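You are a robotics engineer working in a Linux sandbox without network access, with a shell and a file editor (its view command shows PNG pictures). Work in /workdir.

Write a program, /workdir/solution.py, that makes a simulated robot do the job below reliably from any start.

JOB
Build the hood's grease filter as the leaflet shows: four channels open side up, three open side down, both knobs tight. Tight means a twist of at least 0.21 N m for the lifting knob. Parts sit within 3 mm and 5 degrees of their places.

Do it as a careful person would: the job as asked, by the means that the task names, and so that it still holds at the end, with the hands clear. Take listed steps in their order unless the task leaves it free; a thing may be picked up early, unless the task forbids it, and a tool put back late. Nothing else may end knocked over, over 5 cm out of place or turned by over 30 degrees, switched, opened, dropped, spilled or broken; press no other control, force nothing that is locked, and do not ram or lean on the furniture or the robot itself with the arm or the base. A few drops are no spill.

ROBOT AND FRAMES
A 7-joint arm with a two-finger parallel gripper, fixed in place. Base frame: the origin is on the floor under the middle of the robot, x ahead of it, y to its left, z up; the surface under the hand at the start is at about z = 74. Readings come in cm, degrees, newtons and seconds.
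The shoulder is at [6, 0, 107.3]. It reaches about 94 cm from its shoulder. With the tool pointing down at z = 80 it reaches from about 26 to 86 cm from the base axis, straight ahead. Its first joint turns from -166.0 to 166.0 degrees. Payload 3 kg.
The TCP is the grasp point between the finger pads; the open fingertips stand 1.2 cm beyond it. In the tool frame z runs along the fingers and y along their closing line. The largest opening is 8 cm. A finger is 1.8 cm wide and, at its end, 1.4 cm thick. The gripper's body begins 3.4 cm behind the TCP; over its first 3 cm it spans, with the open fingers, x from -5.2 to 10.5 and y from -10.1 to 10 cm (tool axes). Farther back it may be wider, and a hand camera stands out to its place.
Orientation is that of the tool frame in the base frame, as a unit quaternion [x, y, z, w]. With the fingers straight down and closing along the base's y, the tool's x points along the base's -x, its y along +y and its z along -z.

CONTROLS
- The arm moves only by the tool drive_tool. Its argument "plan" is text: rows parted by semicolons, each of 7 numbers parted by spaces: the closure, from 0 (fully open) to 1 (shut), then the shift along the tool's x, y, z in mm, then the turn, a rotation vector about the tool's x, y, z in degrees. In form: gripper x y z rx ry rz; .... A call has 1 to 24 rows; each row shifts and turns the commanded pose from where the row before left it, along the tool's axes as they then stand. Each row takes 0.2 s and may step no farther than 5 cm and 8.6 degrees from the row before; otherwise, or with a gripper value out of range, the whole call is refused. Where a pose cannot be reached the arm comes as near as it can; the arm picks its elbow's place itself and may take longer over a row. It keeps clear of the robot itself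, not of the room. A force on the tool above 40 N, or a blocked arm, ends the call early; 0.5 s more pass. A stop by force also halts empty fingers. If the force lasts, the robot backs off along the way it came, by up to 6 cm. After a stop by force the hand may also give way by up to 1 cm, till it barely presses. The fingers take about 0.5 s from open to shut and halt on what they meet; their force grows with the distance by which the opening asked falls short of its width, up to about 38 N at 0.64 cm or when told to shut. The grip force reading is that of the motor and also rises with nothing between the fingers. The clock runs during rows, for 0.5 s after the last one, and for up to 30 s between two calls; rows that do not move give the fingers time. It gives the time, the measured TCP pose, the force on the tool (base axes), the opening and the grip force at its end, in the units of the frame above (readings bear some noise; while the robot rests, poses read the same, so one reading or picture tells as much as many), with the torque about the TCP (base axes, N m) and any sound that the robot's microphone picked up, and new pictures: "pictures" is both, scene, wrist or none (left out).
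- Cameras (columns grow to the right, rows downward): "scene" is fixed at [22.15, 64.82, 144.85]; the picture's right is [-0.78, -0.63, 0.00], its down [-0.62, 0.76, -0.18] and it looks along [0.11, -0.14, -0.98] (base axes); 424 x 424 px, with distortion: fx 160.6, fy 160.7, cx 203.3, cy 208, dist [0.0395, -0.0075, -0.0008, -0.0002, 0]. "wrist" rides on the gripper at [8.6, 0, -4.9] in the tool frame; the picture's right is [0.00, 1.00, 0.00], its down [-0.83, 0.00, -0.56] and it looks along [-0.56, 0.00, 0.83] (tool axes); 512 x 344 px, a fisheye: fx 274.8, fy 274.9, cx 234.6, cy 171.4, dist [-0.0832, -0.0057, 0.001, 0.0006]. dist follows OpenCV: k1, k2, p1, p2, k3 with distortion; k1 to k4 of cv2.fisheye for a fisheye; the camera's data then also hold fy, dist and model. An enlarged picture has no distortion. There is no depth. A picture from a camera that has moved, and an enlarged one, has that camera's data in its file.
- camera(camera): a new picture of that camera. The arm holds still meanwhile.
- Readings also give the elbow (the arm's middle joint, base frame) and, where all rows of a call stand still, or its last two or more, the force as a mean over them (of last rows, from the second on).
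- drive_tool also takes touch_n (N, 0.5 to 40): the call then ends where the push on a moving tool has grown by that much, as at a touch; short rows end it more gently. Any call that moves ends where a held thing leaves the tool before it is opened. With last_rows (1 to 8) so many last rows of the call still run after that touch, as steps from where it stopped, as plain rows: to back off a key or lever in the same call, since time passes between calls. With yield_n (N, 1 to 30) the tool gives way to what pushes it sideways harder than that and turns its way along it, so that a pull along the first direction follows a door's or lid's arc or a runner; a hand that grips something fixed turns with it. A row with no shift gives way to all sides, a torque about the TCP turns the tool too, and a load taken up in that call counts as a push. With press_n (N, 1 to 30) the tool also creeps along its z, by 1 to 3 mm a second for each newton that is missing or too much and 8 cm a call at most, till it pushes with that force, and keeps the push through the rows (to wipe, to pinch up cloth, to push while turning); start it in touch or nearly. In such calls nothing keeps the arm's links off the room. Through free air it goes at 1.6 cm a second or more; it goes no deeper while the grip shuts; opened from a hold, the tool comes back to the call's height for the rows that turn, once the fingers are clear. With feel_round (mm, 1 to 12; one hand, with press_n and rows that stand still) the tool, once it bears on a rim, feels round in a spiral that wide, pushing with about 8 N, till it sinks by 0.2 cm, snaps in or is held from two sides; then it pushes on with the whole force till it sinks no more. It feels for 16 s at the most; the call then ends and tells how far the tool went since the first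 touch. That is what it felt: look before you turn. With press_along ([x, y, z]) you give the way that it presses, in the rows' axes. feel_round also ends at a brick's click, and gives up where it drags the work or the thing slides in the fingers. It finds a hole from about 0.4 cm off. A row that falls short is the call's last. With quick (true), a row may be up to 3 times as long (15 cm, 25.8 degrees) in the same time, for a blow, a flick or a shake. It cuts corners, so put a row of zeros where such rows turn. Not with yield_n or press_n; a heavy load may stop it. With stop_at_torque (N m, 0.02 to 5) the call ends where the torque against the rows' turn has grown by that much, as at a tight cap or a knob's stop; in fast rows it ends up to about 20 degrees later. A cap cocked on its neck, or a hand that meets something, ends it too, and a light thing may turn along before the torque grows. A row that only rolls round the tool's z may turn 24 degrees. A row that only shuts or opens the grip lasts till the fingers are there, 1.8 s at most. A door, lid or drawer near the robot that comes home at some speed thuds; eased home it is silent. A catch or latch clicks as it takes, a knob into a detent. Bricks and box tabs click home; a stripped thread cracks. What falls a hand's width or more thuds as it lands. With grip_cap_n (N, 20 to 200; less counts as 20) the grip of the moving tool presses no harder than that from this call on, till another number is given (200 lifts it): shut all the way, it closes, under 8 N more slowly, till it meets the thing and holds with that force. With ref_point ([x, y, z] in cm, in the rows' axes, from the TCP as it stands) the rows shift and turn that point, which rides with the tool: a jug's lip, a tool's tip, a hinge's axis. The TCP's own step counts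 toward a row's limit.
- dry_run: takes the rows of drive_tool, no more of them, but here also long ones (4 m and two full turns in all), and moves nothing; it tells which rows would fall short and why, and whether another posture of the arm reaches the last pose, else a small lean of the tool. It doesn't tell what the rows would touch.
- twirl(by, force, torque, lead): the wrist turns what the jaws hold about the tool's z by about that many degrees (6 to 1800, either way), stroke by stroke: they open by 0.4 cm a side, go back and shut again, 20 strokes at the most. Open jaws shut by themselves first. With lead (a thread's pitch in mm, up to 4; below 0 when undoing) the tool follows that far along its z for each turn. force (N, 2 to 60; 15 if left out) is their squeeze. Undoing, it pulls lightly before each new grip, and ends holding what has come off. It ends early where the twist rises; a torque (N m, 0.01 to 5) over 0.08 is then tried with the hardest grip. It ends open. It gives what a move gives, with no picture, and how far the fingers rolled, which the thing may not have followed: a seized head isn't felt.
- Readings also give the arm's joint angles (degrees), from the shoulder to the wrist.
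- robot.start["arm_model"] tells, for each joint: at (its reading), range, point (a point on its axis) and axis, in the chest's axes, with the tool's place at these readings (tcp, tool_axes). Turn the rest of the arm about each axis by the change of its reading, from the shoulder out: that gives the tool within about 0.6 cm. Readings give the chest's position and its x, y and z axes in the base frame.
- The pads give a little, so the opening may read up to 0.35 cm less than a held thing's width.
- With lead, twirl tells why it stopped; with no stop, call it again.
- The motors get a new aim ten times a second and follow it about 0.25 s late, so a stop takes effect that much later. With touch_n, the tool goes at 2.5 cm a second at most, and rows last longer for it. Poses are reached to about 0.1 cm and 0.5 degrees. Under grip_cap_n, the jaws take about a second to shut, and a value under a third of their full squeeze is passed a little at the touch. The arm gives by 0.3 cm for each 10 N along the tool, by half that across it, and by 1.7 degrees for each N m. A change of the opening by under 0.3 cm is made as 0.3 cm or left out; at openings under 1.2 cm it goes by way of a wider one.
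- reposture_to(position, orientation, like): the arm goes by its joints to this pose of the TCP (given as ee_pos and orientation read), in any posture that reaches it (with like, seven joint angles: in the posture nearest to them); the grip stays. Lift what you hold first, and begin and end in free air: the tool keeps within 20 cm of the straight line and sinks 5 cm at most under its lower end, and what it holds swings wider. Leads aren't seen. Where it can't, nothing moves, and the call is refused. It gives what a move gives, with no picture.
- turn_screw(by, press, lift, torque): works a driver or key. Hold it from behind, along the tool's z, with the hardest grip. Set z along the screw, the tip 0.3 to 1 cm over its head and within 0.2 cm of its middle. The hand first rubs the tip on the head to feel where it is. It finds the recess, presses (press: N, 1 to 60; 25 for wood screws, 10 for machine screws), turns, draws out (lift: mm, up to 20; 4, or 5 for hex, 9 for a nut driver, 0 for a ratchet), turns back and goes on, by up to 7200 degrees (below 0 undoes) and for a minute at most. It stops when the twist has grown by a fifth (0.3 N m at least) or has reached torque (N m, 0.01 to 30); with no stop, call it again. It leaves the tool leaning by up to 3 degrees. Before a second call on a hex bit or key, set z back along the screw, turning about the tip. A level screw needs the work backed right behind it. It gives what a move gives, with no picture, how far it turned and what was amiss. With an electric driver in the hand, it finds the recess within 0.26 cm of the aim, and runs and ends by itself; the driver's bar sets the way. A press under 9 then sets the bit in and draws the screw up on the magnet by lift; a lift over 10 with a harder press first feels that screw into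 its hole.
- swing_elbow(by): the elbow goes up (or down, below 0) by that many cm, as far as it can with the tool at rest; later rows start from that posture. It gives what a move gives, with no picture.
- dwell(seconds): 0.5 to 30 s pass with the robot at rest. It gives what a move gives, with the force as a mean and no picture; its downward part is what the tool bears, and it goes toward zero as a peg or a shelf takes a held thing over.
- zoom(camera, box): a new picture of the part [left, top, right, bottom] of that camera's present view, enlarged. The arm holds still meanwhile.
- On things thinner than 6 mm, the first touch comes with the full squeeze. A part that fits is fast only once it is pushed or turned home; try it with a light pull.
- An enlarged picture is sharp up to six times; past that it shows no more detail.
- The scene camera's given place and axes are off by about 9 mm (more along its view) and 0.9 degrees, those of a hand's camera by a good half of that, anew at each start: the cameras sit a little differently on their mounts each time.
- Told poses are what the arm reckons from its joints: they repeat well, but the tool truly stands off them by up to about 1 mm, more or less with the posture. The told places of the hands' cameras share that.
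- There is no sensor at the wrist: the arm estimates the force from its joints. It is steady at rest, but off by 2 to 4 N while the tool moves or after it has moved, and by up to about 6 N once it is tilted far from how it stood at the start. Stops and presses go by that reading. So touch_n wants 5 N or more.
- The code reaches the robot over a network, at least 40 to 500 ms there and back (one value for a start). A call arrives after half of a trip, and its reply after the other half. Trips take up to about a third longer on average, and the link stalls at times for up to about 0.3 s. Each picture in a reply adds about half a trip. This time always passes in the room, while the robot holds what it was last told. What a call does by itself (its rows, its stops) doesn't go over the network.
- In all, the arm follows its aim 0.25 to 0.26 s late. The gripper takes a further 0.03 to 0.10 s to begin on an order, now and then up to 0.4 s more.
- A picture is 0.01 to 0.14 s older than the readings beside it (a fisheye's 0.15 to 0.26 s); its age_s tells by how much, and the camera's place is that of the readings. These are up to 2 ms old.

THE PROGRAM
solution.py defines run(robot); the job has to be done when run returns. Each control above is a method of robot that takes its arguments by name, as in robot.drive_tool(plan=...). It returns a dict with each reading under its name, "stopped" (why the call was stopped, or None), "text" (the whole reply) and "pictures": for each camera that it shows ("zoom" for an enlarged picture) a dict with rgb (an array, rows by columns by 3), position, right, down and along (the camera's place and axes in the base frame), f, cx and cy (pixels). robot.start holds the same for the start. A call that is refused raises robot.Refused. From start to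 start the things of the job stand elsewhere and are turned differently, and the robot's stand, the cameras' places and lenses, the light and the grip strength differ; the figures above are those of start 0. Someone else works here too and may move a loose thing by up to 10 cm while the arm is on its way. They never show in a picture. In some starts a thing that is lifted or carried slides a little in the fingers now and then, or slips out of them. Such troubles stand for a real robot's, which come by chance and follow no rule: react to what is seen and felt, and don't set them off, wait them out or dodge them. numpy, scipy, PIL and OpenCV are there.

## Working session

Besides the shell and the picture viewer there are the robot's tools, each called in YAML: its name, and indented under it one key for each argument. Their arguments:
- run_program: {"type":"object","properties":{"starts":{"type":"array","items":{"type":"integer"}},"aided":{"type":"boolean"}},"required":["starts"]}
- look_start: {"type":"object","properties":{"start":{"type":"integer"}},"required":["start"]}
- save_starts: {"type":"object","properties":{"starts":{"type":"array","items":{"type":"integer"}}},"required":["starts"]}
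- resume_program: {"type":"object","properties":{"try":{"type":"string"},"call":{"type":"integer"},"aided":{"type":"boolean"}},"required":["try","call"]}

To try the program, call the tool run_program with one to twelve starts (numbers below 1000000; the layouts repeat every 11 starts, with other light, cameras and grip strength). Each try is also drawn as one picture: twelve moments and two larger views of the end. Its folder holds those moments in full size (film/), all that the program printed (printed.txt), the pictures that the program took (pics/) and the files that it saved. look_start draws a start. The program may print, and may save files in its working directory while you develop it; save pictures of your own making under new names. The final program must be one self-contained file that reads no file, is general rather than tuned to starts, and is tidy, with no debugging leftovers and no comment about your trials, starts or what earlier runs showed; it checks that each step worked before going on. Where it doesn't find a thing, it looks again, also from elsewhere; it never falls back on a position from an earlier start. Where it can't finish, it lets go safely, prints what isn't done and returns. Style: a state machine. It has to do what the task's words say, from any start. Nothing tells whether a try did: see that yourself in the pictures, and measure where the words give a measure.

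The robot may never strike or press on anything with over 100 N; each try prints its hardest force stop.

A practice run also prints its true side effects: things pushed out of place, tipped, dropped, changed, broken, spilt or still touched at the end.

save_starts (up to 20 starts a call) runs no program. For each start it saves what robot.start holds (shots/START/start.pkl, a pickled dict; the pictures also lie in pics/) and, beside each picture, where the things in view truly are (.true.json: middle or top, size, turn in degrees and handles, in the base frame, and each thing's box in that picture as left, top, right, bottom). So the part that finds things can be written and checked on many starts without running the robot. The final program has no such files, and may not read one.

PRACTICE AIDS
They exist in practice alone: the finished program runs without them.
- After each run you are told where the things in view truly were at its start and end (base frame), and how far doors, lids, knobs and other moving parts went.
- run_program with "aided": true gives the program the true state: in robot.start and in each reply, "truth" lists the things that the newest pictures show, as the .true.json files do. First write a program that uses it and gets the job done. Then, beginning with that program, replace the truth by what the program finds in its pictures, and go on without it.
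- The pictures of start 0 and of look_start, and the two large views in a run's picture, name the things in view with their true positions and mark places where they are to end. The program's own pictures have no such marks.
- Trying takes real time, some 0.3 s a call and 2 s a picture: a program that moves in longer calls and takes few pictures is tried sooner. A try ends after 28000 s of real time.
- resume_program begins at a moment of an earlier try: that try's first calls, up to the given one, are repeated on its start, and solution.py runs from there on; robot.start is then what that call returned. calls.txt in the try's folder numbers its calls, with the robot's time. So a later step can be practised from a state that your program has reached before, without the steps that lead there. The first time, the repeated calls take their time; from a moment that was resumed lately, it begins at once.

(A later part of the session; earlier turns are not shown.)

```bash
cd /workdir; cat src/d_finding.py; cat dev/lib.py dev/mk.py dev/rec.py
```

```text
# ---------------------------------------------------------------- finding things on the table

def bar_contrasts(length, width, y=0.0):
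    """Pairs of patches (x, y, length, width), the first on a bar and the second beside it."""
    pairs = [((x, y, length / 3, 0.7 * width), (x, y + s * (width / 2 + 0.75), length / 3, 0.9))
             for x in (-length / 3, 0, length / 3) for s in (-1, 1)]
    return pairs + 2 * [((s * (length / 2 - 1.0), y, 1.5, 0.7 * width), (s * (length / 2 + 1.0), y, 1.5, 0.7 * width))
                        for s in (-1, 1)]


FRAME_PATTERN = bar_contrasts(26.0, 5.4, 9.6) + bar_contrasts(26.0, 5.4, -9.6)
LEAFLET_PATTERN = ([((x, 1.5, 8, 2.4), (x, -1.2, 8, 1.5)) for x in (-16, -8, 0, 8, 16)]
                   + [((x, 12, 12, 12), (x, -1.2, 8, 1.5)) for x in (-12, 0, 12)]
                   + [((s * 19, 1.5, 3, 2.4), (s * 24.5, 0.9, 3, 1.5)) for s in (-1, 1)])
KNOB_PATTERN = [((0, 0, 2.1, 2.1), (*(3.0 * direction(a))[:2], 1.5, 1.5)) for a in range(0, 360, 45)]
# shape, pattern, number of candidates, and how far along itself a candidate may be off
PART_SEARCHES = ((CAP, bar_contrasts(19.1, 4.0), 16, 2.4), (RAIL, bar_contrasts(25.4, 3.6), 14, 1.2),
                 (COMB, bar_contrasts(25.4, 1.8), 4, 6.0), (KNOB, KNOB_PATTERN, 6, 1.2))


class Map:
    """The views put together as one picture from straight above."""
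    CELL, SIZE, RANGE = 0.3, 500, 102

    def __init__(self, views, centre, height, hiding=()):
        self.centre = np.array([centre[0], centre[1], TABLE])
        steps = (np.arange(self.SIZE) - self.SIZE / 2) * self.CELL
        points = self.centre + np.dstack([*np.meshgrid(steps, steps), np.full((self.SIZE,) * 2, height)])
        total, weights = 1e-9 * np.array([160.0, 130.0, 92.0]), 1e-9
        for view in views:
            mask, pixels = view.clear.copy(), view.pixels(points)
            for thing in hiding:
                view.cover(mask, moved(thing.pose, thing.shape.bulk))
            weight = sampled(mask, pixels) * (50 / np.linalg.norm(points - view.camera[:3, 3], axis=2)) ** 12
            total, weights = total + sampled(view.rgb, pixels) * weight[..., None], weights + weight[..., None]
        red, green, blue = cv2.split((total / weights).astype(np.float32))
        self.images = {'metal': blue / (red + 10), 'paper': np.maximum(blue - 0.6 * red, 0) / 200,
                       'red': 0.4 * (red - green) / (red + 20), 'black': -0.2 * np.log(red + 20)}

    def find(self, colour, pattern, angles, count):
        """The level poses at which the pattern of contrasts is met best."""
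        middle, found = self.SIZE / 2, []
        for angle in angles:
            image = cv2.warpAffine(self.images[colour], cv2.getRotationMatrix2D((middle, middle), float(angle), 1),
                                   (self.SIZE,) * 2, borderMode=cv2.BORDER_REPLICATE)
            means = {size: cv2.blur(image, tuple(2 * int(s / self.CELL / 2) + 1 for s in size))
                     for size in {patch[2:] for pair in pattern for patch in pair}}
            score = 0
            for pair in pattern:
                on, off = (np.roll(means[p[2:]], (-round(p[1] / self.CELL), -round(p[0] / self.CELL)), (0, 1))
                           for p in pair)
                score = score + (on - off) / (np.abs(on - off) + 0.08) / len(pattern)
            for row, column in np.argwhere((score == cv2.dilate(score, np.ones((9, 9)))) & (score > 0.15)):
                offset = moved(level(0, 0, 0, angle), self.CELL * np.array([column - middle, row - middle, 0]))
                if np.linalg.norm((self.centre + offset)[:2]) < self.RANGE:
                    found.append((score[row, column], level(*(self.centre + offset), angle)))
        poses = []
        for _, pose in sorted(found, key=lambda entry: -entry[0]):
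            if all(np.linalg.norm((pose - other)[:3, 3]) > 3.5 for other in poses):
                poses.append(pose)
            if len(poses) == count:
                break
        return poses


def nearest(views, place, count):
    """The views that show that place from nearest by."""
    points = place + np.outer([-6, 0, 6], [1, 1, 0])
    showing = [view for view in views if sampled(view.clear, view.pixels(points)).any()]
    return sorted(showing, key=lambda view: np.linalg.norm(view.camera[:3, 3] - place))[:count]


def judged(thing, views, others=()):
    return Thing(thing.shape, thing.pose, support(thing, views, others) - thing.shape.least)


def surest(things):
    return max(things, key=lambda thing: thing.margin)


def best_fit(guess, views, others, along, across, twist):
    """The best fit of a thing that lies flat, within those distances and that turn from the guess."""
    step = max(0.06, 1.5 * np.linalg.norm(views[0].camera[:3, 3] - guess.place) / views[0].focal[0])
    band, guesses = np.clip(2 * step, 0.3, across), [guess]
    if twist:
        guesses = [slide(Thing(guess.shape, guess.pose @ level(0, y, 0, 0)), views, others, 0, band, twist, step)
                   for y in span(band - across, across - band, 2 * band)]
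    guesses = [slide(guess, views, others, along, step if twist else across, 0, step) for guess in guesses]
    fits = [refine(guess, views, others, (3, 3, 0, 0, 0, 3 * twist), (2 * step, step, 0.1)) for guess in guesses]
    return surest(judged(fit, views, others) for fit in fits)


def lookalikes(part):
    """The part, and what it is easily mistaken for."""
    others = {TROUGH: [(CAP, 0)], CAP: [(TROUGH, 0)], EDGEWISE: [(EDGEWISE, 180)], RAIL: [(RAIL, 180)],
              COMB: [(TOPPLED, 0), (TOPPLED, 180)], TOPPLED: [(COMB, 0), (TOPPLED, 180)]}.get(part.shape, [])
    return [part] + [Thing(shape, part.pose @ level(0, 0, 0, turn)) for shape, turn in others]


def identify(part, views, others, along, across, twist, loyalty=0.0):
    """best_fit for the part, or for one of its lookalikes if that fits better by more than loyalty.

    From one side a comb has much the same outline upright as on its side; in doubt it counts as upright.
    """
    twist = 0 if part.shape is KNOB else twist
    fits = [best_fit(guess, views, others, along, across, twist) for guess in lookalikes(part)]
    return max(fits, key=lambda fit: fit.margin + loyalty * (fit.shape is part.shape) - 0.05 * (fit.shape is TOPPLED))


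def shifted_along(part, view):
    """The held part, moved along itself if its end or its holes show clearly better there."""
    if part.shape is COMB:  # its teeth show in its long edges
        return slide(part, [view], (), 1.2, 0, 0, 0.1)

    def worth(shift):
        samples, values = evidence(Thing(part.shape, part.pose @ level(shift, 0, 0, 0)), [view])
        crosswise = samples[:, 6] ** 2
        return values @ crosswise / (crosswise.sum() + 2) - 0.05 * abs(shift) - 0.1 * (abs(shift) > 0.25)

    return Thing(part.shape, part.pose @ level(max(span(-1.2, 1.2, 0.1), key=worth), 0, 0, 0))


def in_fingers(part, view):
    """The held part as the view shows it. That it has sunk or tipped in the fingers has to show clearly."""
    if part.shape is KNOB:
        return refine(part, [view], loose=(0, 0, 0.5, 0, 0, 0), reaches=(0.4, 0.2, 0.1))
    firm, sunk = (refine(shifted_along(Thing(part.shape, raised(part.pose, z)), view), [view],
                         loose=(0.5, 0.05, sink, 0.2, tip, 0.4), reaches=(0.4, 0.2, 0.1))
                  for z, sink, tip in ((0, 0.1, 0.05), (-0.2, 0.5, 4.0)))
    return max(firm, sunk, key=lambda fit: support(fit, [view]) - 0.15 * (fit is sunk)
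               - 0.4 * abs((fit.place - part.place) @ part.pose[:3, 0]))


def followed(frame, views, others=()):
    """The frame; in a new pose if close views show clearly that it has been pushed aside."""
    pushed = refine(slide(frame, views, others, 2.5, 2.5, 5, 0.2), views, others, (0.3, 0.3, 0, 0, 0, 1))
    return pushed if support(pushed, views, others) > support(frame, views, others) + 0.15 else frame


def seeming(frame, view):
    """The frame as one view of a badly known camera seems to show it."""
    guesses = [slide(Thing(frame.shape, raised(frame.pose, z)), [view], (), 3, 3, 4, 0.25) for z in (-1.5, 0, 1.5)]
    return surest(judged(refine(guess, [view], loose=(1,) * 6, reaches=(0.5, 0.25)), [view]) for guess in guesses)


def find_frame(views, guess):
    """The frame, roughly, turned as nearly like the guess as it can be; None if the views don't show it."""
    yaw = heading(guess.pose[:, 0])
    for pose in Map(views, guess.place, 2.0).find('metal', FRAME_PATTERN, yaw + np.arange(-90, 90, 4), 20):
        for view in nearest(views, pose[:3, 3], 2):
            frame = seeming(Thing(guess.shape, pose), view)
            if frame.margin > 0:
                return Thing(frame.shape, level(*frame.place[:2], TABLE, heading(frame.pose[:, 0])))
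    return None


def find_leaflet(views, frame):
    behind = heading(frame.place) - 90
    poses = Map(views, frame.place, 0.0).find('paper', LEAFLET_PATTERN, span(behind - 70, behind + 70, 3), 3)
    fits = [best_fit(Thing(LEAFLET, pose), views, [frame], 3, 1.5, 3) for pose in poses]
    return surest(fits) if any(fit.margin > 0 for fit in fits) else None


def overlap(first, second):
    """Share of the first thing's footprint that lies in the second's."""
    local = moved(inverse(second.pose) @ first.pose, first.shape.cloud)
    low, high = second.shape.boxes[:, 0].min(axis=0), second.shape.boxes[:, 1].max(axis=0)
    return ((local > low - 0.2) & (local < high + 0.2))[:, :2].all(axis=1).mean()


def find_parts(views, fixed):
    """The parts that lie loose on the table beside the fixed things, best seen first."""
    overview, fits, parts = Map(views, fixed[0].place, 1.3, fixed), [], []
    for shape, pattern, count, along in PART_SEARCHES:
        for pose in overview.find(shape.colour, pattern, [0] if shape is KNOB else range(0, 180, 3), count):
            near = nearest(views, pose[:3, 3], 3)
            if near and all(overlap(Thing(shape, pose), other) < 0.5 for other in fixed):
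                fits.append(identify(Thing(shape, pose), near, fixed, along, 0.9, 4))
    for part in sorted(fits, key=lambda fit: -fit.margin):
        if part.margin > 0 and all(overlap(part, other) < 0.3 for other in parts):
            parts.append(part)
    return parts


def calibrate(frame, views):
    """Fits the camera's mount and the frame together to those of the views that show it; None if they disagree."""
    seen = {view: seeming(frame, view) for view in views}
    views = [view for view in views if seen[view].margin > 0]
    if len(views) < 6:
        return None
    guides = [seen[view].pose for view in views]
    frame = refine(frame, views, reaches=(0.3, 0.3, 0.15, 0.1), eye_loose=(1,) * 6, guides=guides)
    return frame if all(support(frame, [view]) > 0.55 for view in views) else None


# ---------------------------------------------------------------- finding a part that has fallen, however it lies

SURE = 0.1  # the margin from which a fit is not easily made up of other things' edges


def distance_to(points, things):
    """Distance of each point from the nearest of the things, or from the table."""
    return np.min([points[:, 2] - TABLE] + [box_distance(moved(inverse(thing.pose), points), thing.shape.boxes)
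                                            for thing in things], axis=0)


def bar_poses(guess, views, others, count):
    """The likeliest poses of a long part near a level guess, judged by its long edges alone."""
    stations, steps = span(-7, 7, 2), np.array([0.15, 0.3])
    cells = np.stack(np.meshgrid(np.arange(-120, 120), np.arange(-15, 45), indexing='ij'), axis=-1) * steps
    shown = []
    for x in stations:
        points = moved(guess.pose, np.c_[np.full(cells[..., 0].size, x), cells.reshape(-1, 2)])
        agreements = []
        for view in views:
            pixels = view.pixels(points)
            along = view.pixels(points + 0.01 * guess.pose[:3, 0]) - pixels
            normals = along[:, ::-1] * [1, -1] / np.linalg.norm(along, axis=1, keepdims=True)
            agreements.append(view.agreement(guess.shape.colour, pixels, normals))
        free = distance_to(points, others) > 0.4
        shown.append({side: (free * np.maximum(side * np.array(agreements), 0).sum(axis=0))
                      .reshape(cells.shape[:2]).astype(np.float32) for side in (-1, 1)})
    found = []
    for roll in range(-60, 61, 12):
        edges = [(np.sign(y), np.round(moved(nudge([0, 0, 0, roll, 0, 0]), [0, y, z])[1:] / steps).astype(int))
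                 for y, z in guess.shape.lines]
        planes = [cv2.dilate(sum(np.roll(plane[side], -shift, (0, 1)) for side, shift in edges), np.ones((2, 2)))
                  for plane in shown]
        for slopes in itertools.product(span(-0.7, 0.7, 0.025), span(-0.4, 0.4, 0.05)):
            starts = np.round(np.outer(stations, slopes) / steps).astype(int) + [60, 15]
            score = sum(plane[i:i + 120, j:j + 24] for plane, (i, j) in zip(planes, starts))
            found.append((score.max(), *cells[60:, 15:][np.unravel_index(score.argmax(), score.shape)], *slopes, roll))
    poses = []
    for _, y, z, sideways, upward, roll in sorted(found, reverse=True):
        pose = guess.pose @ pointing([0, y, z], [1, sideways, upward], roll)
        corners = [(x, y, z) for x in (-7, 7) for y, z in guess.shape.lines]
        if all(np.abs(moved(pose, corners) - moved(other, corners)).max() > 0.9 for other in poses):
            poses.append(pose)
        if len(poses) == count:
            break
    return poses


def dark_spots(guess, views, size, count):
    """The points near a level guess at which the views agree best in showing a dark spot of that radius."""
    (x, y, _), step = guess.shape.size / 2 + 8, min(0.3, size / 2)
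    cells = np.stack(np.meshgrid(span(-x, x, step), span(-y, y, step), span(0.8, 7.4, 1.5 * step)), axis=-1)
    points, score = moved(guess.pose, cells), 0
    for view in views:
        reach = size * view.focal[0] / np.linalg.norm(view.camera[:3, 3] - guess.place - 3 * UP)
        light = cv2.GaussianBlur(np.log(view.rgb[..., 0] + 20), None, reach / 3)
        around = np.sort([np.roll(light, np.round(1.8 * reach * direction(a)[:2]).astype(int), (0, 1))
                          for a in range(0, 360, 30)], axis=0)[2]
        score = score + sampled(np.sqrt(np.maximum(around - light, 0)) * view.clear, view.pixels(points))
    peaks = (score == maximum_filter(score, 7)) & (score > 0.3 * score.max())
    return points[peaks][np.argsort(-score[peaks])[:count]]


def stray_guesses(last, views, others):
    """Lists of guesses for a part that has come down near its last known pose, the more telling list first."""
    guess = Thing(last.shape, level(*last.place[:2], TABLE, heading(last.pose[:, 0])))
    if last.shape is KNOB:
        yield [Thing(KNOB, level(*spot - z * UP, 0)) for spot in dark_spots(guess, views, 1.44, 10) for z in (0.3, 1.2)]
        return
    if last.shape is RAIL:
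        holes = [spot for spot in dark_spots(guess, views, 0.37, 20) if distance_to(spot[None], others)[0] > 0.45]
        yield [Thing(RAIL, pointing((left + right) / 2, right - left, roll) @ level(0, -0.7, -0.9, 0))
               for left, middle, right in itertools.permutations(holes, 3) for roll in range(-30, 31, 10)
               if abs(np.linalg.norm(right - left) - 20) < 0.5 and np.linalg.norm(left + right - 2 * middle) < 1]
    shapes = (TROUGH, CAP, EDGEWISE) if last.shape in (TROUGH, CAP, EDGEWISE) else (last.shape,)
    for turn in (0, 60, -60):
        bars = [Thing(shape, pose) for shape in shapes for pose in bar_poses(
            Thing(shape, guess.pose @ level(0, 0, 0, turn)), views, others, 8 if shape is last.shape else 3)]
        yield [last] + [slide(other, views, others, 8, 0, 0, 0.15) for bar in bars for other in lookalikes(bar)]


def lies_flat(part):
    x, y, _ = part.shape.size / 2
    return np.abs(moved(part.pose, list(itertools.product((-x, x), (-y, y), [0])))[:, 2] - TABLE).max() < 0.45


def open_side(part, views, others):
    """A channel on its side, facing so that the views show the most of its lower wall."""
    fits = [refine(guess, views, others, (1, 1, 1, 20, 20, 5), (0.5, 0.3, 0.15)) for guess in lookalikes(part)]
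    return judged(max(fits, key=lambda fit: evidence(fit, views, others)[1].sum()), views, others)


def find_stray(last, views, others):
    """A part that has come down somewhere near its last known pose, or None."""
    (tilt, along), fits = (3, 0) if last.shape is KNOB else (20, 1.5), []
    for guesses in stray_guesses(last, views, others):
        rough = [refine(guess, views, others, (1, 1, 1, tilt, tilt, 5), (0.5, 0.3, 0.15)) for guess in guesses]
        fits += [judged(slide(fit, views, others, along, 0, 0, 0.05), views, others) for fit in rough
                 if np.quantile(distance_to(moved(fit.pose, fit.shape.crest), others), 0.3) > 0.5]
        log('stray', *[f'{f.shape.name[-5:]}{f.margin:.2f}' for f in sorted(fits, key=lambda f: -f.margin)[:5]]) #D
        if any(fit.margin > SURE for fit in fits):
            break
    if not any(fit.margin > -0.1 for fit in fits):
        return None
    part = max(fits, key=lambda fit: fit.margin + 0.05 * (fit.shape is last.shape) + 0.12 * lies_flat(fit))
    return open_side(part, views, others) if part.shape is EDGEWISE else part
import glob,pickle,sys,time,os
import numpy as np
np.set_printoptions(suppress=True,linewidth=200,precision=3)
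for f in sorted(glob.glob('/workdir/src/[a-x]_*.py')): exec(compile(open(f).read(),f,'exec'))
def data(n): return pickle.load(open(sorted(glob.glob(f'/workdir/runs/*_start{n}/data.pkl'))[-1],'rb'))
def draw(view,things,others=(),sc=2,mask=True):
    im=view.rgb.copy()
    if mask: im[...,2]+=60*(1-view.clear)
    im=cv2.resize(np.clip(im,0,255).astype(np.uint8)[...,::-1],None,fx=sc,fy=sc,interpolation=cv2.INTER_CUBIC)
    for t in things:
        _,px,n,_=view.edges(t,[o for o in others if o is not t])
        ag=view.agreement(t.shape.colour,px[:,None]+n[:,None]*np.array([-1.,0,1])[:,None],n[:,None]).max(1) if len(px) else []
        for (u,v),a in zip((px+.5)*sc-.5,ag): cv2.circle(im,(int(round(u)),int(round(v))),1,(0,255,0) if a>.4 else (255,0,255),-1)
    return im
def sheet(L,n,out='/workdir/tmp/a.png'):
    h=max(a.shape[0] for a in L);w=max(a.shape[1] for a in L); M=np.zeros(((len(L)+n-1)//n*h,n*w,3),np.uint8)
    for i,a in enumerate(L): M[i//n*h:i//n*h+a.shape[0],i%n*w:i%n*w+a.shape[1]]=a
    cv2.imwrite(out,M)
def show(p): return np.r_[p[:3,3],turn_of(p)].round(2)
SH={s.name:s for s in (FRAME,LEAFLET,TROUGH,CAP,COMB,RAIL,KNOB,TOPPLED,EDGEWISE)}
def TH(t): return t and Thing(SH[t[0]],t[1],t[2] if len(t)>2 else .2)
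class Run:
    def __init__(s,name):
        s.dir=(glob.glob(f'/workdir/runs/{name}') or sorted(glob.glob(f'/workdir/runs/{name}*')))[-1]; s.start,s.calls=pickle.load(open(s.dir+'/data.pkl','rb')); s.eye=Eye(s.start if 'wrist' in s.start.get('pictures',{}) else next(c[2] for c in s.calls if 'wrist' in c[2].get('pictures',{}))); s.eye.mount=[c for c in s.calls if c[3]][-1][3]['mount'] if any(c[3] for c in s.calls) else s.eye.told
    def r(s,n): return s.calls[n-1][2]
    def st(s,n): return s.calls[min(n-1,len(s.calls)-1)][3]
    def view(s,n): return View(s.eye,s.r(n))
    def pics(s,a=1,b=10**6): return [n for n in range(a,min(b,len(s.calls))+1) if 'wrist' in s.r(n).get('pictures',{})]
    def held(s,n,k=0):
        h=TH(s.st(n+k)['held']); return h and Thing(h.shape,tool_pose(s.r(n))@h.pose)
    def frame(s,n): return Thing(assembled([TH(t) for t in s.st(n)['filled']]),s.st(n)['frame'][1])
    def raw(s,n,sc=1):
        im=cv2.resize(s.r(n)['pictures']['wrist']['rgb'][...,::-1],None,fx=sc,fy=sc,interpolation=cv2.INTER_CUBIC); cv2.putText(im,'%d %s'%(n,s.st(n)['state'][1] if s.st(n) else ''),(4,16),0,.55,(0,255,255),1); return im
def log(*a): pass
# python3 dev/mk.py RUN CALL snippet : solution.py that restores the job's state after that call and runs the snippet (job, arm, bench)
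exec(open('/workdir/dev/lib.py').read())
R=Run(sys.argv[1]); n=int(sys.argv[2]); st=R.st(n+1)
def lit(v):
    if isinstance(v,np.ndarray): return 'np.array(%r)'%v.tolist()
    if isinstance(v,dict): return '{'+','.join('%r:%s'%(k,lit(a)) for k,a in v.items())+'}'
    if isinstance(v,(list,tuple)): return '['+','.join(map(lit,v))+']'
    return repr(float(v)) if isinstance(v,np.floating) else repr(v)
snip=sys.argv[3]; snip=open(snip).read() if os.path.exists(snip) else snip
os.system('cd /workdir; ./build.sh dev >/dev/null')
op=R.calls[n-1][1].get('plan'); op=8*(1-float(op.split(';')[-1].split()[0])) if op else R.r(n)['finger_gap']
open('/workdir/solution.py','a').write('''
ST=%s; TOLD=%s; OPENING=%r
def run(robot):
    SH={s.name:s for s in (FRAME,LEAFLET,TROUGH,CAP,COMB,RAIL,KNOB,TOPPLED,EDGEWISE)}; TH=lambda t: t and Thing(SH[t[0]],t[1],t[2] if len(t)>2 else .2)
    seat=lambda t: t and [s for step in STEPS for s in step if s.shape.name==t[0] and np.allclose(s.pose,t[1])][0]
    def init(s,r): s.told=TOLD; s.mount=ST['mount']
    Eye.__init__=init
    robot=Recorder(robot); robot.start.setdefault('pictures',{}); self=job=Job(robot); arm=job.arm; bench=job.bench; arm.opening=OPENING
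    bench.frame,bench.leaflet,bench.loose,bench.filled,job.held=TH(ST['frame']),TH(ST['leaflet']),[TH(t) for t in ST['loose'] if t[0] in SH],[seat(t) for t in ST['filled']],TH(ST['held']); bench.widen()
    bench.frame=Thing(assembled(bench.filled),bench.frame.pose)
    if ST.get('outline') is not None: bench.outline=ST['outline'].astype(np.float32)
    if p:=ST['plan']:
        part=TH(p[0]); part=min([q for q in bench.loose if np.linalg.norm(q.place-part.place)<1]+[part],key=lambda q:q is part)
        job.plan=Plan(part,p[4] if len(p)>4 else 0,p[1],seat(p[2]),p[3])
    try:
%s
    finally: robot.save()
'''%(lit(st),lit(R.eye.told),op,'\n'.join('        '+l for l in snip.split('\n'))))
print(st['state'],len(st['filled']),st['held'] and st['held'][0],R.r(n)['ee_pos'])

import pickle, time, traceback
LOG = []; CALLS = []
def fmt(v):
    if isinstance(v, tuple) and len(v) == 2 and all(getattr(a, 'shape', None) == (4, 4) for a in v): return 'd' + fmt(inverse(v[0]) @ v[1])
    if getattr(v, 'shape', None) == (4, 4): return fmt(np.r_[v[:3, 3], turn_of(v)])
    if isinstance(v, (np.ndarray, list)): return '[' + ' '.join('%.2f' % a for a in np.ravel(v)) + ']'
    if isinstance(v, (float, np.floating)): return '%.2f' % v
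    return str(v)
def log(*a): LOG.append('%d ' % len(CALLS) + ' '.join(map(fmt, a)))
class Recorder:
    def __init__(s, robot): s.r = robot; s.start = robot.start; s.Refused = robot.Refused; s.t0 = time.time()
    def __getattr__(s, name):
        def call(**k):
            import sys
            f = sys._getframe(1); job = None; names = []
            while f:
                if isinstance(f.f_locals.get('self'), Job): job = f.f_locals['self']; names.append(f.f_code.co_name)
                f = f.f_back
            r = getattr(s.r, name)(**k); b = job.bench if job else None
            T = lambda t: t and (t.shape.name, t.pose.copy(), t.margin)
            st = job and dict(state=names[::-1], mount=job.arm.eye.mount, frame=T(b.frame), leaflet=T(b.leaflet), loose=[T(t) for t in b.loose], filled=[T(t) for t in b.filled], held=T(job.held), stray=T(job.stray),
                              plan=job.plan and (T(job.plan.part), job.plan.grip, T(job.plan.seat), job.plan.turn, job.plan.spin), outline=b.outline)
            CALLS.append((name, k, r, st))
            if r.get('stopped') and 'as much as was asked' not in r['stopped'] and 'torque asked' not in r['stopped']: log('STOP', name, r['stopped'][:150])
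            if 'sound' in r['text'] or 'heard' in r['text']: log('SOUND', [l for l in r['text'].split('\n') if 'sound' in l or 'heard' in l][0])
            if 'out of reach' in r['text'] and name == 'drive_tool': log('REACH', [l for l in r['text'].split('\n') if 'out of reach' in l][0])
            return r
        return call
    def save(s):
        log('real time', time.time() - s.t0, 'robot time', CALLS[-1][2].get('time_s') if CALLS else 0, traceback.format_exc())
        open('log.txt', 'w').write('\n'.join(LOG) + '\n'); pickle.dump((s.start, CALLS), open('data.pkl', 'wb'))
```

```bash
cd /workdir; grep -A9 "DROP lifting" runs/*/log.txt | cut -c1-220 | head -120; ls -d runs/04[0-9]* runs/05* | tr '\n' ' '; df -h . | tail -1
```

```text
runs/023_start0/log.txt:38 DROP lifting knob 30 38 [64.51 15.73 82.26 0.00 0.00 -90.00] {'name': 'lifting knob', 'centre': [64.6, 15.7, 74.9], 'size': [3.0, 3.0, 1.8], 'yaw': -148.0, 'tilt': 0, 'foot_top_z': [74.0, 75.8]
runs/023_start0/log.txt-38 none spacer comb
runs/023_start0/log.txt-39 again lifting knob d[-0.06 0.07 0.00 0.00 0.00 0.00] 0.15
runs/023_start0/log.txt-41 again lifting knob d[0.03 0.01 0.00 0.00 0.00 0.00] 0.15
runs/023_start0/log.txt-44 gripped 2.90 38.40 d[0.03 0.01 0.07 -0.06 0.22 -0.20]
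runs/023_start0/log.txt-46 held d[0.03 0.01 0.10 -0.06 0.22 -0.20] 0.89
runs/023_start0/log.txt-47 SOUND heard: thud
runs/023_start0/log.txt:55 DROP lifting knob 47 55 [64.56 15.74 82.38 0.00 0.00 -30.00] {'name': 'lifting knob', 'centre': [64.6, 15.7, 74.9], 'size': [3.0, 3.0, 1.8], 'yaw': -148.0, 'tilt': 0, 'foot_top_z': [74.0, 75.8]
runs/023_start0/log.txt-55 none spacer comb
runs/023_start0/log.txt-56 again lifting knob d[-0.00 0.01 0.00 0.00 0.00 0.00] 0.16
runs/023_start0/log.txt-58 again lifting knob d[0.06 0.00 0.00 0.00 0.00 0.00] 0.15
runs/023_start0/log.txt-63 gripped 2.90 37.50 d[0.04 0.05 0.04 0.06 -0.22 0.13]
runs/023_start0/log.txt-65 held d[0.04 0.05 0.08 0.06 -0.22 0.13] 0.90
runs/023_start0/log.txt:74 DROP lifting knob 66 74 [64.52 15.81 82.34 -0.00 0.00 -30.00] {'name': 'lifting knob', 'centre': [64.5, 15.7, 74.9], 'size': [3.0, 3.0, 1.8], 'yaw': -148.0, 'tilt': 0, 'foot_top_z': [74.0, 75.8
runs/023_start0/log.txt-74 none spacer comb
runs/023_start0/log.txt-76 again lifting knob d[-0.01 -0.04 0.00 0.00 0.00 0.00] 0.11
runs/023_start0/log.txt-79 again lifting knob d[0.03 -0.02 0.00 0.00 0.00 0.00] 0.03
runs/023_start0/log.txt-82 gripped 2.90 38.00 d[0.01 0.02 0.01 -0.19 0.17 -0.13]
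runs/023_start0/log.txt-84 held d[0.01 0.02 0.00 -0.19 0.17 -0.13] 0.92
runs/023_start0/log.txt:92 DROP lifting knob 85 92 [71.21 10.51 82.30 0.00 -0.00 -150.00] {'name': 'lifting knob', 'centre': [71.7, 8.4, 74.9], 'size': [3.0, 3.0, 1.8], 'yaw': 50.0, 'tilt': 0, 'foot_top_z': [74.0, 75.8]}
runs/023_start0/log.txt-94 again end rail d[0.06 -0.00 0.00 0.00 0.00 0.17] 0.40
runs/023_start0/log.txt-97 again end rail d[0.10 -0.01 0.00 0.00 0.00 -0.18] 0.36
runs/023_start0/log.txt-100 gripped 3.57 38.10 d[-0.01 0.01 0.03 0.09 -0.21 -0.15]
runs/023_start0/log.txt-102 held d[-0.17 -0.01 0.10 0.14 -0.46 -0.06] 0.73
runs/023_start0/log.txt-110 DROP end rail 103 110 [60.13 30.40 82.68 -0.05 -0.14 -45.60] {'name': 'end rail', 'centre': [60.2, 30.4, 74.4], 'size': [25.4, 3.6, 0.9], 'yaw': -46.0, 'tilt': 0, 'foot_top_z': [74.0, 74.9]}
runs/023_start0/log.txt-112 again channel (open side up) d[-0.36 -0.39 0.00 0.00 0.00 1.99] 0.26
runs/023_start0/log.txt-114 again channel (open side up) d[0.04 0.03 0.00 0.00 0.00 -0.06] 0.20
runs/023_start0/log.txt-118 gripped 0.17 37.20 d[0.04 -0.03 0.03 0.22 -0.13 -0.06]
runs/023_start0/log.txt-120 held d[0.10 -0.01 0.07 -0.07 -0.44 0.18] 0.62
--
runs/023_start1/log.txt:60 DROP lifting knob 53 60 [59.21 6.62 82.26 0.47 -0.00 -150.00] {'name': 'lifting knob', 'centre': [59.5, 6.4, 74.9], 'size': [3.0, 3.0, 1.8], 'yaw': 150.0, 'tilt': 0, 'foot_top_z': [74.0, 75.8]}
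runs/023_start1/log.txt-62 again spacer comb d[-0.02 -0.04 0.00 0.00 0.00 -0.03] 0.38
runs/023_start1/log.txt-64 again spacer comb d[0.02 -0.01 0.00 0.00 0.00 -0.03] 0.35
runs/023_start1/log.txt-67 gripped 1.33 38.10 d[-0.03 -0.06 0.03 -0.41 0.07 -0.24]
runs/023_start1/log.txt-69 held d[0.03 -0.03 0.05 -0.41 0.07 -0.31] 0.81
runs/023_start1/log.txt-70 SOUND heard: thud
runs/023_start1/log.txt-77 DROP spacer comb 70 77 [22.71 72.49 82.45 -0.24 0.47 -47.59] {'name': 'spacer comb', 'centre': [22.7, 72.5, 74.8], 'size': [25.4, 1.4, 1.7], 'yaw': -48.0, 'tilt': 0, 'foot_top_z': [74.0, 75.7]}
runs/023_start1/log.txt-79 again lifting knob d[0.06 -0.03 0.00 0.00 0.00 0.00] 0.16
runs/023_start1/log.txt-81 again lifting knob d[0.01 -0.01 0.00 0.00 0.00 0.00] 0.16
runs/023_start1/log.txt-85 gripped 2.91 37.80 d[-0.07 -0.05 -0.07 0.11 0.34 0.12]
--
runs/023_start1/log.txt:96 DROP lifting knob 88 96 [59.40 6.36 82.18 -0.00 -0.00 0.00] {'name': 'lifting knob', 'centre': [61.2, -3.2, 74.9], 'size': [3.0, 3.0, 1.8], 'yaw': 145.0, 'tilt': 0, 'foot_top_z': [74.0, 75.8]}
runs/023_start1/log.txt-98 again spacer comb d[0.26 -0.01 0.00 0.00 0.00 0.07] 0.37
runs/023_start1/log.txt-100 again spacer comb d[-0.20 -0.01 0.00 0.00 0.00 -0.01] 0.34
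runs/023_start1/log.txt-104 gripped 1.33 37.80 d[0.04 -0.06 -0.01 0.15 -0.06 0.07]
runs/023_start1/log.txt-106 held d[0.02 -0.01 0.03 -0.15 -0.61 0.01] 0.82
runs/023_start1/log.txt-113 DROP spacer comb 107 113 [22.75 72.50 82.40 -0.28 -0.52 -47.64] {'name': 'spacer comb', 'centre': [22.8, 72.5, 74.8], 'size': [25.4, 1.4, 1.7], 'yaw': -48.0, 'tilt': 0, 'foot_top_z': [74.0, 75
runs/023_start1/log.txt-115 again lifting knob d[-0.01 0.03 0.00 0.00 0.00 0.00] 0.10
runs/023_start1/log.txt-117 again lifting knob d[-0.02 0.00 0.00 0.00 0.00 0.00] 0.14
runs/023_start1/log.txt-120 gripped 2.91 37.90 d[0.04 -0.03 -0.07 -0.24 -0.08 0.16]
runs/023_start1/log.txt-122 held d[0.04 -0.03 -0.06 -0.24 -0.08 0.16] 0.93
--
runs/023_start1/log.txt:131 DROP lifting knob 123 131 [61.15 -3.22 82.24 0.00 0.00 -90.00] {'name': 'lifting knob', 'centre': [81.9, 41.2, 74.9], 'size': [3.0, 3.0, 1.8], 'yaw': 76.0, 'tilt': 0, 'foot_top_z': [74.0, 75.8
runs/023_start1/log.txt-133 again spacer comb d[0.04 -0.00 0.00 0.00 0.00 0.10] 0.36
runs/023_start1/log.txt-135 again spacer comb d[-0.03 -0.00 0.00 0.00 0.00 -0.10] 0.35
runs/023_start1/log.txt-138 gripped 1.33 37.80 d[0.00 -0.00 0.02 0.10 0.05 -0.07]
runs/023_start1/log.txt-140 held d[0.03 -0.01 0.06 -0.02 0.11 -0.11] 0.82
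runs/023_start1/log.txt-141 SOUND heard: thud
runs/023_start1/log.txt-147 DROP spacer comb 141 147 [22.83 72.50 82.49 -0.09 0.12 -47.76] {'name': 'spacer comb', 'centre': [22.8, 72.5, 74.8], 'size': [25.4, 1.4, 1.7], 'yaw': -48.0, 'tilt': 0, 'foot_top_z': [74.0, 75.
runs/023_start1/log.txt-147 none lifting knob
runs/023_start1/log.txt-148 again end rail d[0.24 0.11 0.00 0.00 0.00 -0.07] 0.37
runs/023_start1/log.txt-150 again end rail d[-0.05 0.04 0.00 0.00 0.00 0.04] 0.29
--
runs/023_start10/log.txt:354 DROP lifting knob 351 354 [20.63 26.42 82.35 0.24 -0.00 -70.51] {'name': 'lifting knob', 'centre': [51.7, 49.1, 1.5], 'size': [3.0, 3.0, 1.8], 'yaw': 41.0, 'tilt': 90, 'foot_top_z': [-0.6, 3.
runs/023_start10/log.txt-357 again lifting knob d[-0.16 0.07 0.00 0.00 0.00 0.00] 0.12
runs/023_start10/log.txt-359 again lifting knob d[0.07 0.01 0.00 0.00 0.00 0.00] 0.10
runs/023_start10/log.txt-363 gripped 2.86 36.40 d[0.02 0.04 0.09 0.03 0.11 -0.16]
runs/023_start10/log.txt-365 held d[0.02 0.04 0.09 0.03 0.11 -0.16] 0.94
runs/023_start10/log.txt:373 DROP lifting knob 367 373 [23.27 30.39 82.34 0.30 -0.13 -138.94] {'name': 'lifting knob', 'centre': [23.1, 30.3, 79.9], 'size': [3.0, 3.0, 1.8], 'yaw': -94.0, 'tilt': 0, 'foot_top_z': [79.0, 
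runs/023_start10/log.txt-373 real time 1194.77 robot time 1033.10 NoneType: None
runs/023_start10/log.txt-
--
runs/023_start2/log.txt:56 DROP lifting knob 48 56 [41.99 -27.78 82.28 0.00 -0.00 -150.00] {'name': 'lifting knob', 'centre': [41.9, -27.7, 74.9], 'size': [3.0, 3.0, 1.8], 'yaw': -63.0, 'tilt': 0, 'foot_top_z': [74.0, 75
runs/023_start2/log.txt-58 again spacer comb d[0.12 0.01 0.00 0.00 0.00 -0.04] 0.35
runs/023_start2/log.txt-60 again spacer comb d[-0.03 -0.02 0.00 0.00 0.00 -0.13] 0.33
runs/023_start2/log.txt-63 gripped 1.31 43.40 d[0.02 -0.03 -0.10 -0.01 0.16 -0.09]
runs/023_start2/log.txt-65 held d[0.04 0.00 -0.08 -0.14 -0.53 -0.14] 0.82
runs/023_start2/log.txt-66 SOUND heard: thud
runs/023_start2/log.txt-72 DROP spacer comb 66 72 [60.51 51.63 82.35 -0.29 0.10 -95.08] {'name': 'spacer comb', 'centre': [60.5, 51.6, 74.8], 'size': [25.4, 1.4, 1.7], 'yaw': -95.0, 'tilt': 0, 'foot_top_z': [74.0, 75.7]}
runs/023_start2/log.txt-75 again lifting knob d[-0.00 0.05 0.00 0.00 0.00 0.00] 0.14
runs/023_start2/log.txt-78 again lifting knob d[-0.05 -0.00 0.00 0.00 0.00 0.00] 0.10
runs/023_start2/log.txt-82 gripped 2.91 43.10 d[0.01 -0.01 0.05 0.11 -0.23 0.11]
--
runs/023_start2/log.txt:92 DROP lifting knob 85 92 [52.00 -24.00 82.38 0.00 0.00 180.00] {'name': 'lifting knob', 'centre': [52.0, -24.0, 74.9], 'size': [3.0, 3.0, 1.8], 'yaw': 121.0, 'tilt': 0, 'foot_top_z': [74.0, 75.8
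runs/023_start2/log.txt-94 REACH out of reach, approached as far as the arm can: row 21 (row 21: joint 1 at its end (1 is at the shoulder); short by 2.7 cm and 3.0 degrees)
runs/023_start2/log.txt-95 again spacer comb d[0.02 -0.04 0.00 0.00 0.00 0.09] 0.17
runs/023_start2/log.txt-96 REACH out of reach, approached as far as the arm can: row 1 (row 1: joint 1 at its end (1 is at the shoulder); short by 4.2 cm and 5.0 degrees)
runs/023_start2/log.txt-97 REACH out of reach, approached as far as the arm can: row 1 (row 1: joint 1 at its end (1 is at the shoulder); short by 3.8 cm and 4.0 degrees)
runs/023_start2/log.txt-98 REACH out of reach, approached as far as the arm can: row 1 (row 1: joint 1 at its end (1 is at the shoulder); short by 3.8 cm and 4.0 degrees)
runs/023_start2/log.txt-99 REACH out of reach, approached as far as the arm can: row 1 (row 1: joint 1 at its end (1 is at the shoulder); short by 3.8 cm and 4.0 degrees)
runs/023_start2/log.txt-100 REACH out of reach, approached as far as the arm can: row 1 (row 1: joint 1 at its end (1 is at the shoulder); short by 3.8 cm and 4.0 degrees)
runs/023_start2/log.txt-101 REACH out of reach, approached as far as the arm can: row 1 (row 1: joint 1 at its end (1 is at the shoulder); short by 3.8 cm and 4.0 degrees)
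runs/023_start2/log.txt-102 REACH out of reach, approached as far as the arm can: row 1 (row 1: joint 1 at its end (1 is at the shoulder); short by 3.8 cm and 4.0 degrees)
--
runs/023_start2/log.txt:144 DROP lifting knob 136 144 [41.91 -27.74 82.32 0.00 -0.00 -90.00] {'name': 'lifting knob', 'centre': [41.9, -27.7, 74.9], 'size': [3.0, 3.0, 1.8], 'yaw': -63.0, 'tilt': 0, 'foot_top_z': [74.0, 
runs/023_start2/log.txt-144 none spacer comb
runs/023_start2/log.txt-146 again lifting knob d[0.03 -0.03 0.00 0.00 0.00 0.00] 0.15
runs/023_start2/log.txt-148 again lifting knob d[-0.02 0.02 0.00 0.00 0.00 0.00] 0.16
runs/023_start2/log.txt-152 gripped 2.91 42.80 d[-0.01 -0.04 -0.01 -0.08 -0.14 0.02]
runs/023_start2/log.txt-154 held d[-0.01 -0.04 -0.03 -0.08 -0.14 0.02] 0.92
runs/023_start2/log.txt:163 DROP lifting knob 155 163 [52.01 -24.04 82.26 0.00 -0.00 -30.00] {'name': 'lifting knob', 'centre': [52.0, -24.0, 74.9], 'size': [3.0, 3.0, 1.8], 'yaw': 122.0, 'tilt': 0, 'foot_top_z': [74.0, 
runs/023_start2/log.txt-165 again end rail d[-0.07 -0.06 0.00 0.00 0.00 0.21] 0.37
runs/023_start2/log.txt-167 again end rail d[0.04 -0.02 0.00 0.00 0.00 -0.00] 0.33
runs/023_start2/log.txt-174 gripped 3.55 43.50 d[0.01 0.01 -0.05 -0.32 -0.17 0.17]
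runs/023_start2/log.txt-176 held d[0.07 0.01 0.03 -0.28 -0.04 -0.01] 0.60
runs/023_start2/log.txt-181 REACH out of reach, approached as far as the arm can: row 3 (row 3: joint 1, 7 at its end (1 is at the shoulder); short by 1.5 cm and 5.0 degrees)
runs/023_start2/log.txt-186 DROP end rail 179 186 [41.37 42.67 82.65 -0.17 -0.08 162.50] {'name': 'end rail', 'centre': [41.4, 42.5, 76.0], 'size': [25.4, 3.6, 0.9], 'yaw': 163.0, 'tilt': 0, 'foot_top_z': [75.6, 76.5]}
runs/023_start2/log.txt-188 again channel (open side up) d[-0.16 -0.18 0.00 0.00 0.00 0.19] 0.37
runs/023_start2/log.txt-190 again channel (open side up) d[0.02 -0.05 0.00 0.00 0.00 -0.26] 0.36
runs/023_start2/log.txt-194 gripped 0.22 43.10 d[0.02 0.03 0.03 -0.01 -0.11 -0.13]
--
runs/023_start4/log.txt:129 DROP lifting knob 122 129 [25.72 45.44 82.10 -0.26 -0.00 -91.13] None
runs/023_start4/log.txt-129 real time 369.93 robot time 385.70 NoneType: None
runs/023_start4/log.txt-
--
runs/023_start5/log.txt:241 DROP lifting knob 234 241 [35.62 48.48 82.23 -0.11 -0.07 24.24] {'name': 'lifting knob', 'centre': [35.3, 48.6, 79.0], 'size': [3.0, 3.0, 1.8], 'yaw': 59.0, 'tilt': 0, 'foot_top_z': [78.1, 79.
runs/023_start5/log.txt-241 real time 590.32 robot time 660.10 NoneType: None
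runs/023_start5/log.txt-
--
runs/023_start7/log.txt:232 DROP lifting knob 225 232 [50.26 2.32 82.32 0.14 -0.00 120.00] None
runs/040_start43 runs/041_start44 runs/041_start45 runs/041_start46 runs/041_start47 runs/041_start48 runs/041_start49 runs/041_start50 runs/041_start51 runs/041_start52 runs/041_start53 runs/041_start54 runs/042_start55 runs/042_start56 runs/042_start57 runs/042_start58 runs/042_start59 runs/042_start60 runs/042_start61 runs/042_start62 runs/042_start63 runs/042_start64 runs/042_start65 runs/043_start60 runs/044_start60 runs/044_start66 runs/044_start67 runs/044_start68 runs/044_start69 runs/044_start70 runs/044_start71 runs/044_start72 runs/044_start73 runs/044_start74 runs/044_start75 runs/044_start76 runs/045_start72 runs/046_start77 runs/046_start78 runs/046_start79 runs/046_start80 runs/046_start81 runs/046_start82 runs/046_start83 runs/046_start84 runs/046_start85 runs/046_start86 runs/046_start87 runs/047_start84 runs/048_start84 runs/049_start84 runs/050_start84 runs/051_start11 runs/051_start12 runs/051_start13 runs/051_start14 runs/051_start15 runs/051_start16 runs/051_start17 runs/051_start18 runs/051_start19 runs/051_start20 runs/051_start21 runs/052_start12 runs/052_start16 runs/052_start19 runs/053_start88 runs/053_start89 runs/053_start90 runs/053_start91 runs/053_start92 runs/053_start93 runs/053_start94 runs/053_start95 runs/053_start96 runs/053_start97 runs/053_start98 /dev/vda        252G   12G   70G  15% /
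```

```bash
cd /workdir; ls runs/053_start92/pics | head -150 | tr '\n' ' '; cat runs/053_start92/pics/$(ls runs/053_start92/pics | grep json | head -1); echo; sed -n 1,110p src/c_vision.py; grep -c "is in sight" runs/04[1-6]*/printed.txt runs/053*/printed.txt runs/04[1-6]*/log.txt | grep -v ":0"
```

```text
000_scene.json 000_scene.png 000_wrist.json 000_wrist.png 004_wrist.json 004_wrist.png 005_wrist.json 005_wrist.png 006_wrist.json 006_wrist.png 007_wrist.json 007_wrist.png 009_wrist.json 009_wrist.png 010_wrist.json 010_wrist.png 012_wrist.json 012_wrist.png 013_wrist.json 013_wrist.png 015_wrist.json 015_wrist.png 016_wrist.json 016_wrist.png 018_wrist.json 018_wrist.png 019_wrist.json 019_wrist.png 025_wrist.json 025_wrist.png 026_wrist.json 026_wrist.png 027_wrist.json 027_wrist.png 029_wrist.json 029_wrist.png 030_wrist.json 030_wrist.png 034_wrist.json 034_wrist.png 037_wrist.json 037_wrist.png 044_wrist.json 044_wrist.png 045_wrist.json 045_wrist.png 060_wrist.json 060_wrist.png 061_wrist.json 061_wrist.png 063_wrist.json 063_wrist.png 066_wrist.json 066_wrist.png 072_wrist.json 072_wrist.png 073_wrist.json 073_wrist.png 084_wrist.json 084_wrist.png 085_wrist.json 085_wrist.png 086_wrist.json 086_wrist.png 089_wrist.json 089_wrist.png 095_wrist.json 095_wrist.png 096_wrist.json 096_wrist.png 113_wrist.json 113_wrist.png 114_wrist.json 114_wrist.png 117_wrist.json 117_wrist.png 118_wrist.json 118_wrist.png 119_wrist.json 119_wrist.png 120_wrist.json 120_wrist.png 124_wrist.json 124_wrist.png 125_wrist.json 125_wrist.png 128_wrist.json 128_wrist.png 131_wrist.json 131_wrist.png 132_wrist.json 132_wrist.png 133_wrist.json 133_wrist.png 134_wrist.json 134_wrist.png 136_wrist.json 136_wrist.png 137_wrist.json 137_wrist.png 138_wrist.json 138_wrist.png 141_wrist.json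 141_wrist.png 146_wrist.json 146_wrist.png 148_wrist.json 148_wrist.png 162_wrist.json 162_wrist.png 163_wrist.json 163_wrist.png 167_wrist.json 167_wrist.png 169_wrist.json 169_wrist.png 175_wrist.json 175_wrist.png 176_wrist.json 176_wrist.png 177_wrist.json 177_wrist.png 185_wrist.json 185_wrist.png 186_wrist.json 186_wrist.png 188_wrist.json 188_wrist.png 190_wrist.json 190_wrist.png 196_wrist.json 196_wrist.png 197_wrist.json 197_wrist.png 198_wrist.json 198_wrist.png 214_wrist.json 214_wrist.png 215_wrist.json 215_wrist.png 216_wrist.json 216_wrist.png 219_wrist.json 219_wrist.png 225_wrist.json 225_wrist.png 226_wrist.json 226_wrist.png 235_wrist.json 235_wrist.png {"position": [39.54, 64.49, 129.02], "right": [-0.7435, 0.6687, 0.0], "down": [0.5622, 0.6251, -0.5414], "along": [-0.362, -0.4025, -0.8408], "f": 164.9, "cx": 203.3, "cy": 208.0, "fy": 165.0, "dist": [0.0395, -0.0075, -0.0008, -0.0002, 0], "model": "radial", "age_s": 0.086}


# ---------------------------------------------------------------- seeing

def finger_boxes(gap):
    return [box(-x, x, s * (gap / 2 + inner), s * (gap / 2 + outer), top, bottom) for s in (-1, 1)
            for x, inner, outer, top, bottom in ((0.9, 0, 1.45, -0.4, 1.2), (1.1, 0, 2.1, -1.3, -0.4),
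                                                 (1.3, 0, 2.7, -2.1, -1.3), (1.5, 0, 2.8, -3.4, -2.1))]


def sampled(image, pixels):
    """Values of an image at pixel positions held in an array of any shape."""
    flat = pixels.reshape(-1, 2).astype(np.float32)
    padded = np.resize(flat, (-(-max(len(flat), 1) // 1024), 1024, 2))
    values = cv2.remap(image, padded, None, cv2.INTER_LINEAR)
    return values.reshape(-1, *image.shape[2:])[:len(flat)].reshape(*pixels.shape[:-1], *image.shape[2:])


def tool_pose(reply):
    return pose_of(reply['ee_pos'], Rotation.from_quat(reply['orientation']).as_matrix())


class Eye:
    """The hand camera's pose on the tool: as told at first, then as calibrated."""

    def __init__(self, reply):
        picture = reply['pictures']['wrist']
        axes = np.c_[picture['right'], picture['down'], picture['along']]
        self.told = inverse(tool_pose(reply)) @ pose_of(picture['position'], Rotation.from_matrix(axes).as_matrix())
        self.mount = self.told


class View:
    """One picture of the hand camera."""

    def __init__(self, eye, reply):
        picture = reply['pictures']['wrist']
        self.eye, self.gap, self.tool = eye, reply['finger_gap'], tool_pose(reply)
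        self.focal, self.centre = np.array([picture['f'], picture['fy']]), np.array([picture['cx'], picture['cy']])
        self.bend = picture['dist']
        self.rgb = cv2.GaussianBlur(picture['rgb'].astype(np.float32), None, 0.7)
        self.slopes = {}
        self.clear = self.clear_pixels()

    @property
    def camera(self):
        return self.tool @ self.eye.mount

    def pixels(self, points, camera=None):
        camera = self.camera if camera is None else camera
        local = (points - camera[:3, 3]) @ camera[:3, :3]
        radius = np.hypot(local[..., 0], local[..., 1]) + 1e-9
        angle = np.minimum(np.arctan2(radius, local[..., 2]), 1.5)
        bent = angle * np.polyval([*self.bend[::-1], 1], angle * angle)
        return local[..., :2] * (bent / radius)[..., None] * self.focal + self.centre

    def cover(self, mask, points):
        """Blanks what a convex body with these points hides."""
        cv2.fillConvexPoly(mask, cv2.convexHull(self.pixels(points).astype(np.int32)), 0)

    def hide(self, thing):
        """Leaves out of account what the thing covers."""
        mask = np.ones_like(self.clear)
        self.cover(mask, moved(thing.pose, thing.shape.cloud))
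        self.clear = self.clear * cv2.erode(mask, np.ones((11, 11)))

    def clear_pixels(self):
        """1 where the picture shows the room, 0 on the hand and outside the lens's circle."""
        mask = np.zeros(self.rgb.shape[:2], np.uint8)
        cv2.circle(mask, self.centre.astype(int), int(0.97 * self.focal[0]), 1, -1)
        palm = [box(-3, 2.2, y, y + 2, -4.4, -3.4) for y in range(-10, 10, 2)]
        for low, high in finger_boxes(self.gap) + palm:
            self.cover(mask, moved(self.tool, list(itertools.product(*zip(low, high)))))
        mask[[0, -1]] = mask[:, [0, -1]] = 0
        return cv2.erode(mask, np.ones((7, 7))).astype(np.float32)

    def slope(self, colour):
        """Gradient of an image in which things of that colour are bright."""
        if colour not in self.slopes:
            red, green, blue = cv2.split(self.rgb)
            image = {'metal': blue - 0.44 * red, 'paper': blue,
                     'red': 0.6 * (red - 1.25 * green), 'black': -60 * np.log(red + 20)}[colour]
            self.slopes[colour] = cv2.merge([cv2.Sobel(image, -1, 1, 0, scale=1 / 8),
                                             cv2.Sobel(image, -1, 0, 1, scale=1 / 8)])
            if colour == 'red':
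                reds = ((red - green) / (red + green + 20) > 0.28).astype(np.float32)
                self.slopes[colour] *= cv2.morphologyEx(reds, cv2.MORPH_GRADIENT, np.ones((7, 7)))[..., None]
        return self.slopes[colour]

    def edges(self, thing, others=()):
        """The thing's edge samples that this view can show, with their pixels, outward normals and pixels per cm."""
        shape, eye = thing.shape, self.camera[:3, 3]
        points, tangents, outward = np.split(shape.edges, 3, axis=1)
        world = moved(thing.pose, points)
        pixels = self.pixels(world)
        keep = sampled(self.clear, pixels) > 0.99
        own_eye = moved(inverse(thing.pose), eye)
        keep[keep] = ~blocked(own_eye, (points + 0.03 * outward * shape.outline)[keep], shape.boxes, shape.outline)
        for other in others:
            back = inverse(other.pose)
            keep[keep] = ~blocked(moved(back, eye), moved(back, world[keep]), other.shape.boxes)
        points, pixels = points[keep], pixels[keep]
        along = self.pixels(moved(thing.pose, points + 0.01 * tangents[keep])) - pixels
        normals = along[:, ::-1] * [1, -1] / (np.linalg.norm(along, axis=1, keepdims=True) + 1e-12)
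        scale = 100 * ((self.pixels(moved(thing.pose, points + 0.01 * outward[keep])) - pixels) * normals).sum(axis=1)
        return shape.edges[keep], pixels, normals * np.sign(scale)[:, None], np.abs(scale)

    def agreement(self, colour, pixels, normals):
        """From -1 to 1: how well the picture shows an edge with these normals at these pixels."""
        slope = sampled(self.slope(colour), pixels)
runs/042_start59/printed.txt:1
runs/046_start83/printed.txt:2
runs/053_start92/printed.txt:2
runs/041_start48/log.txt:1
```

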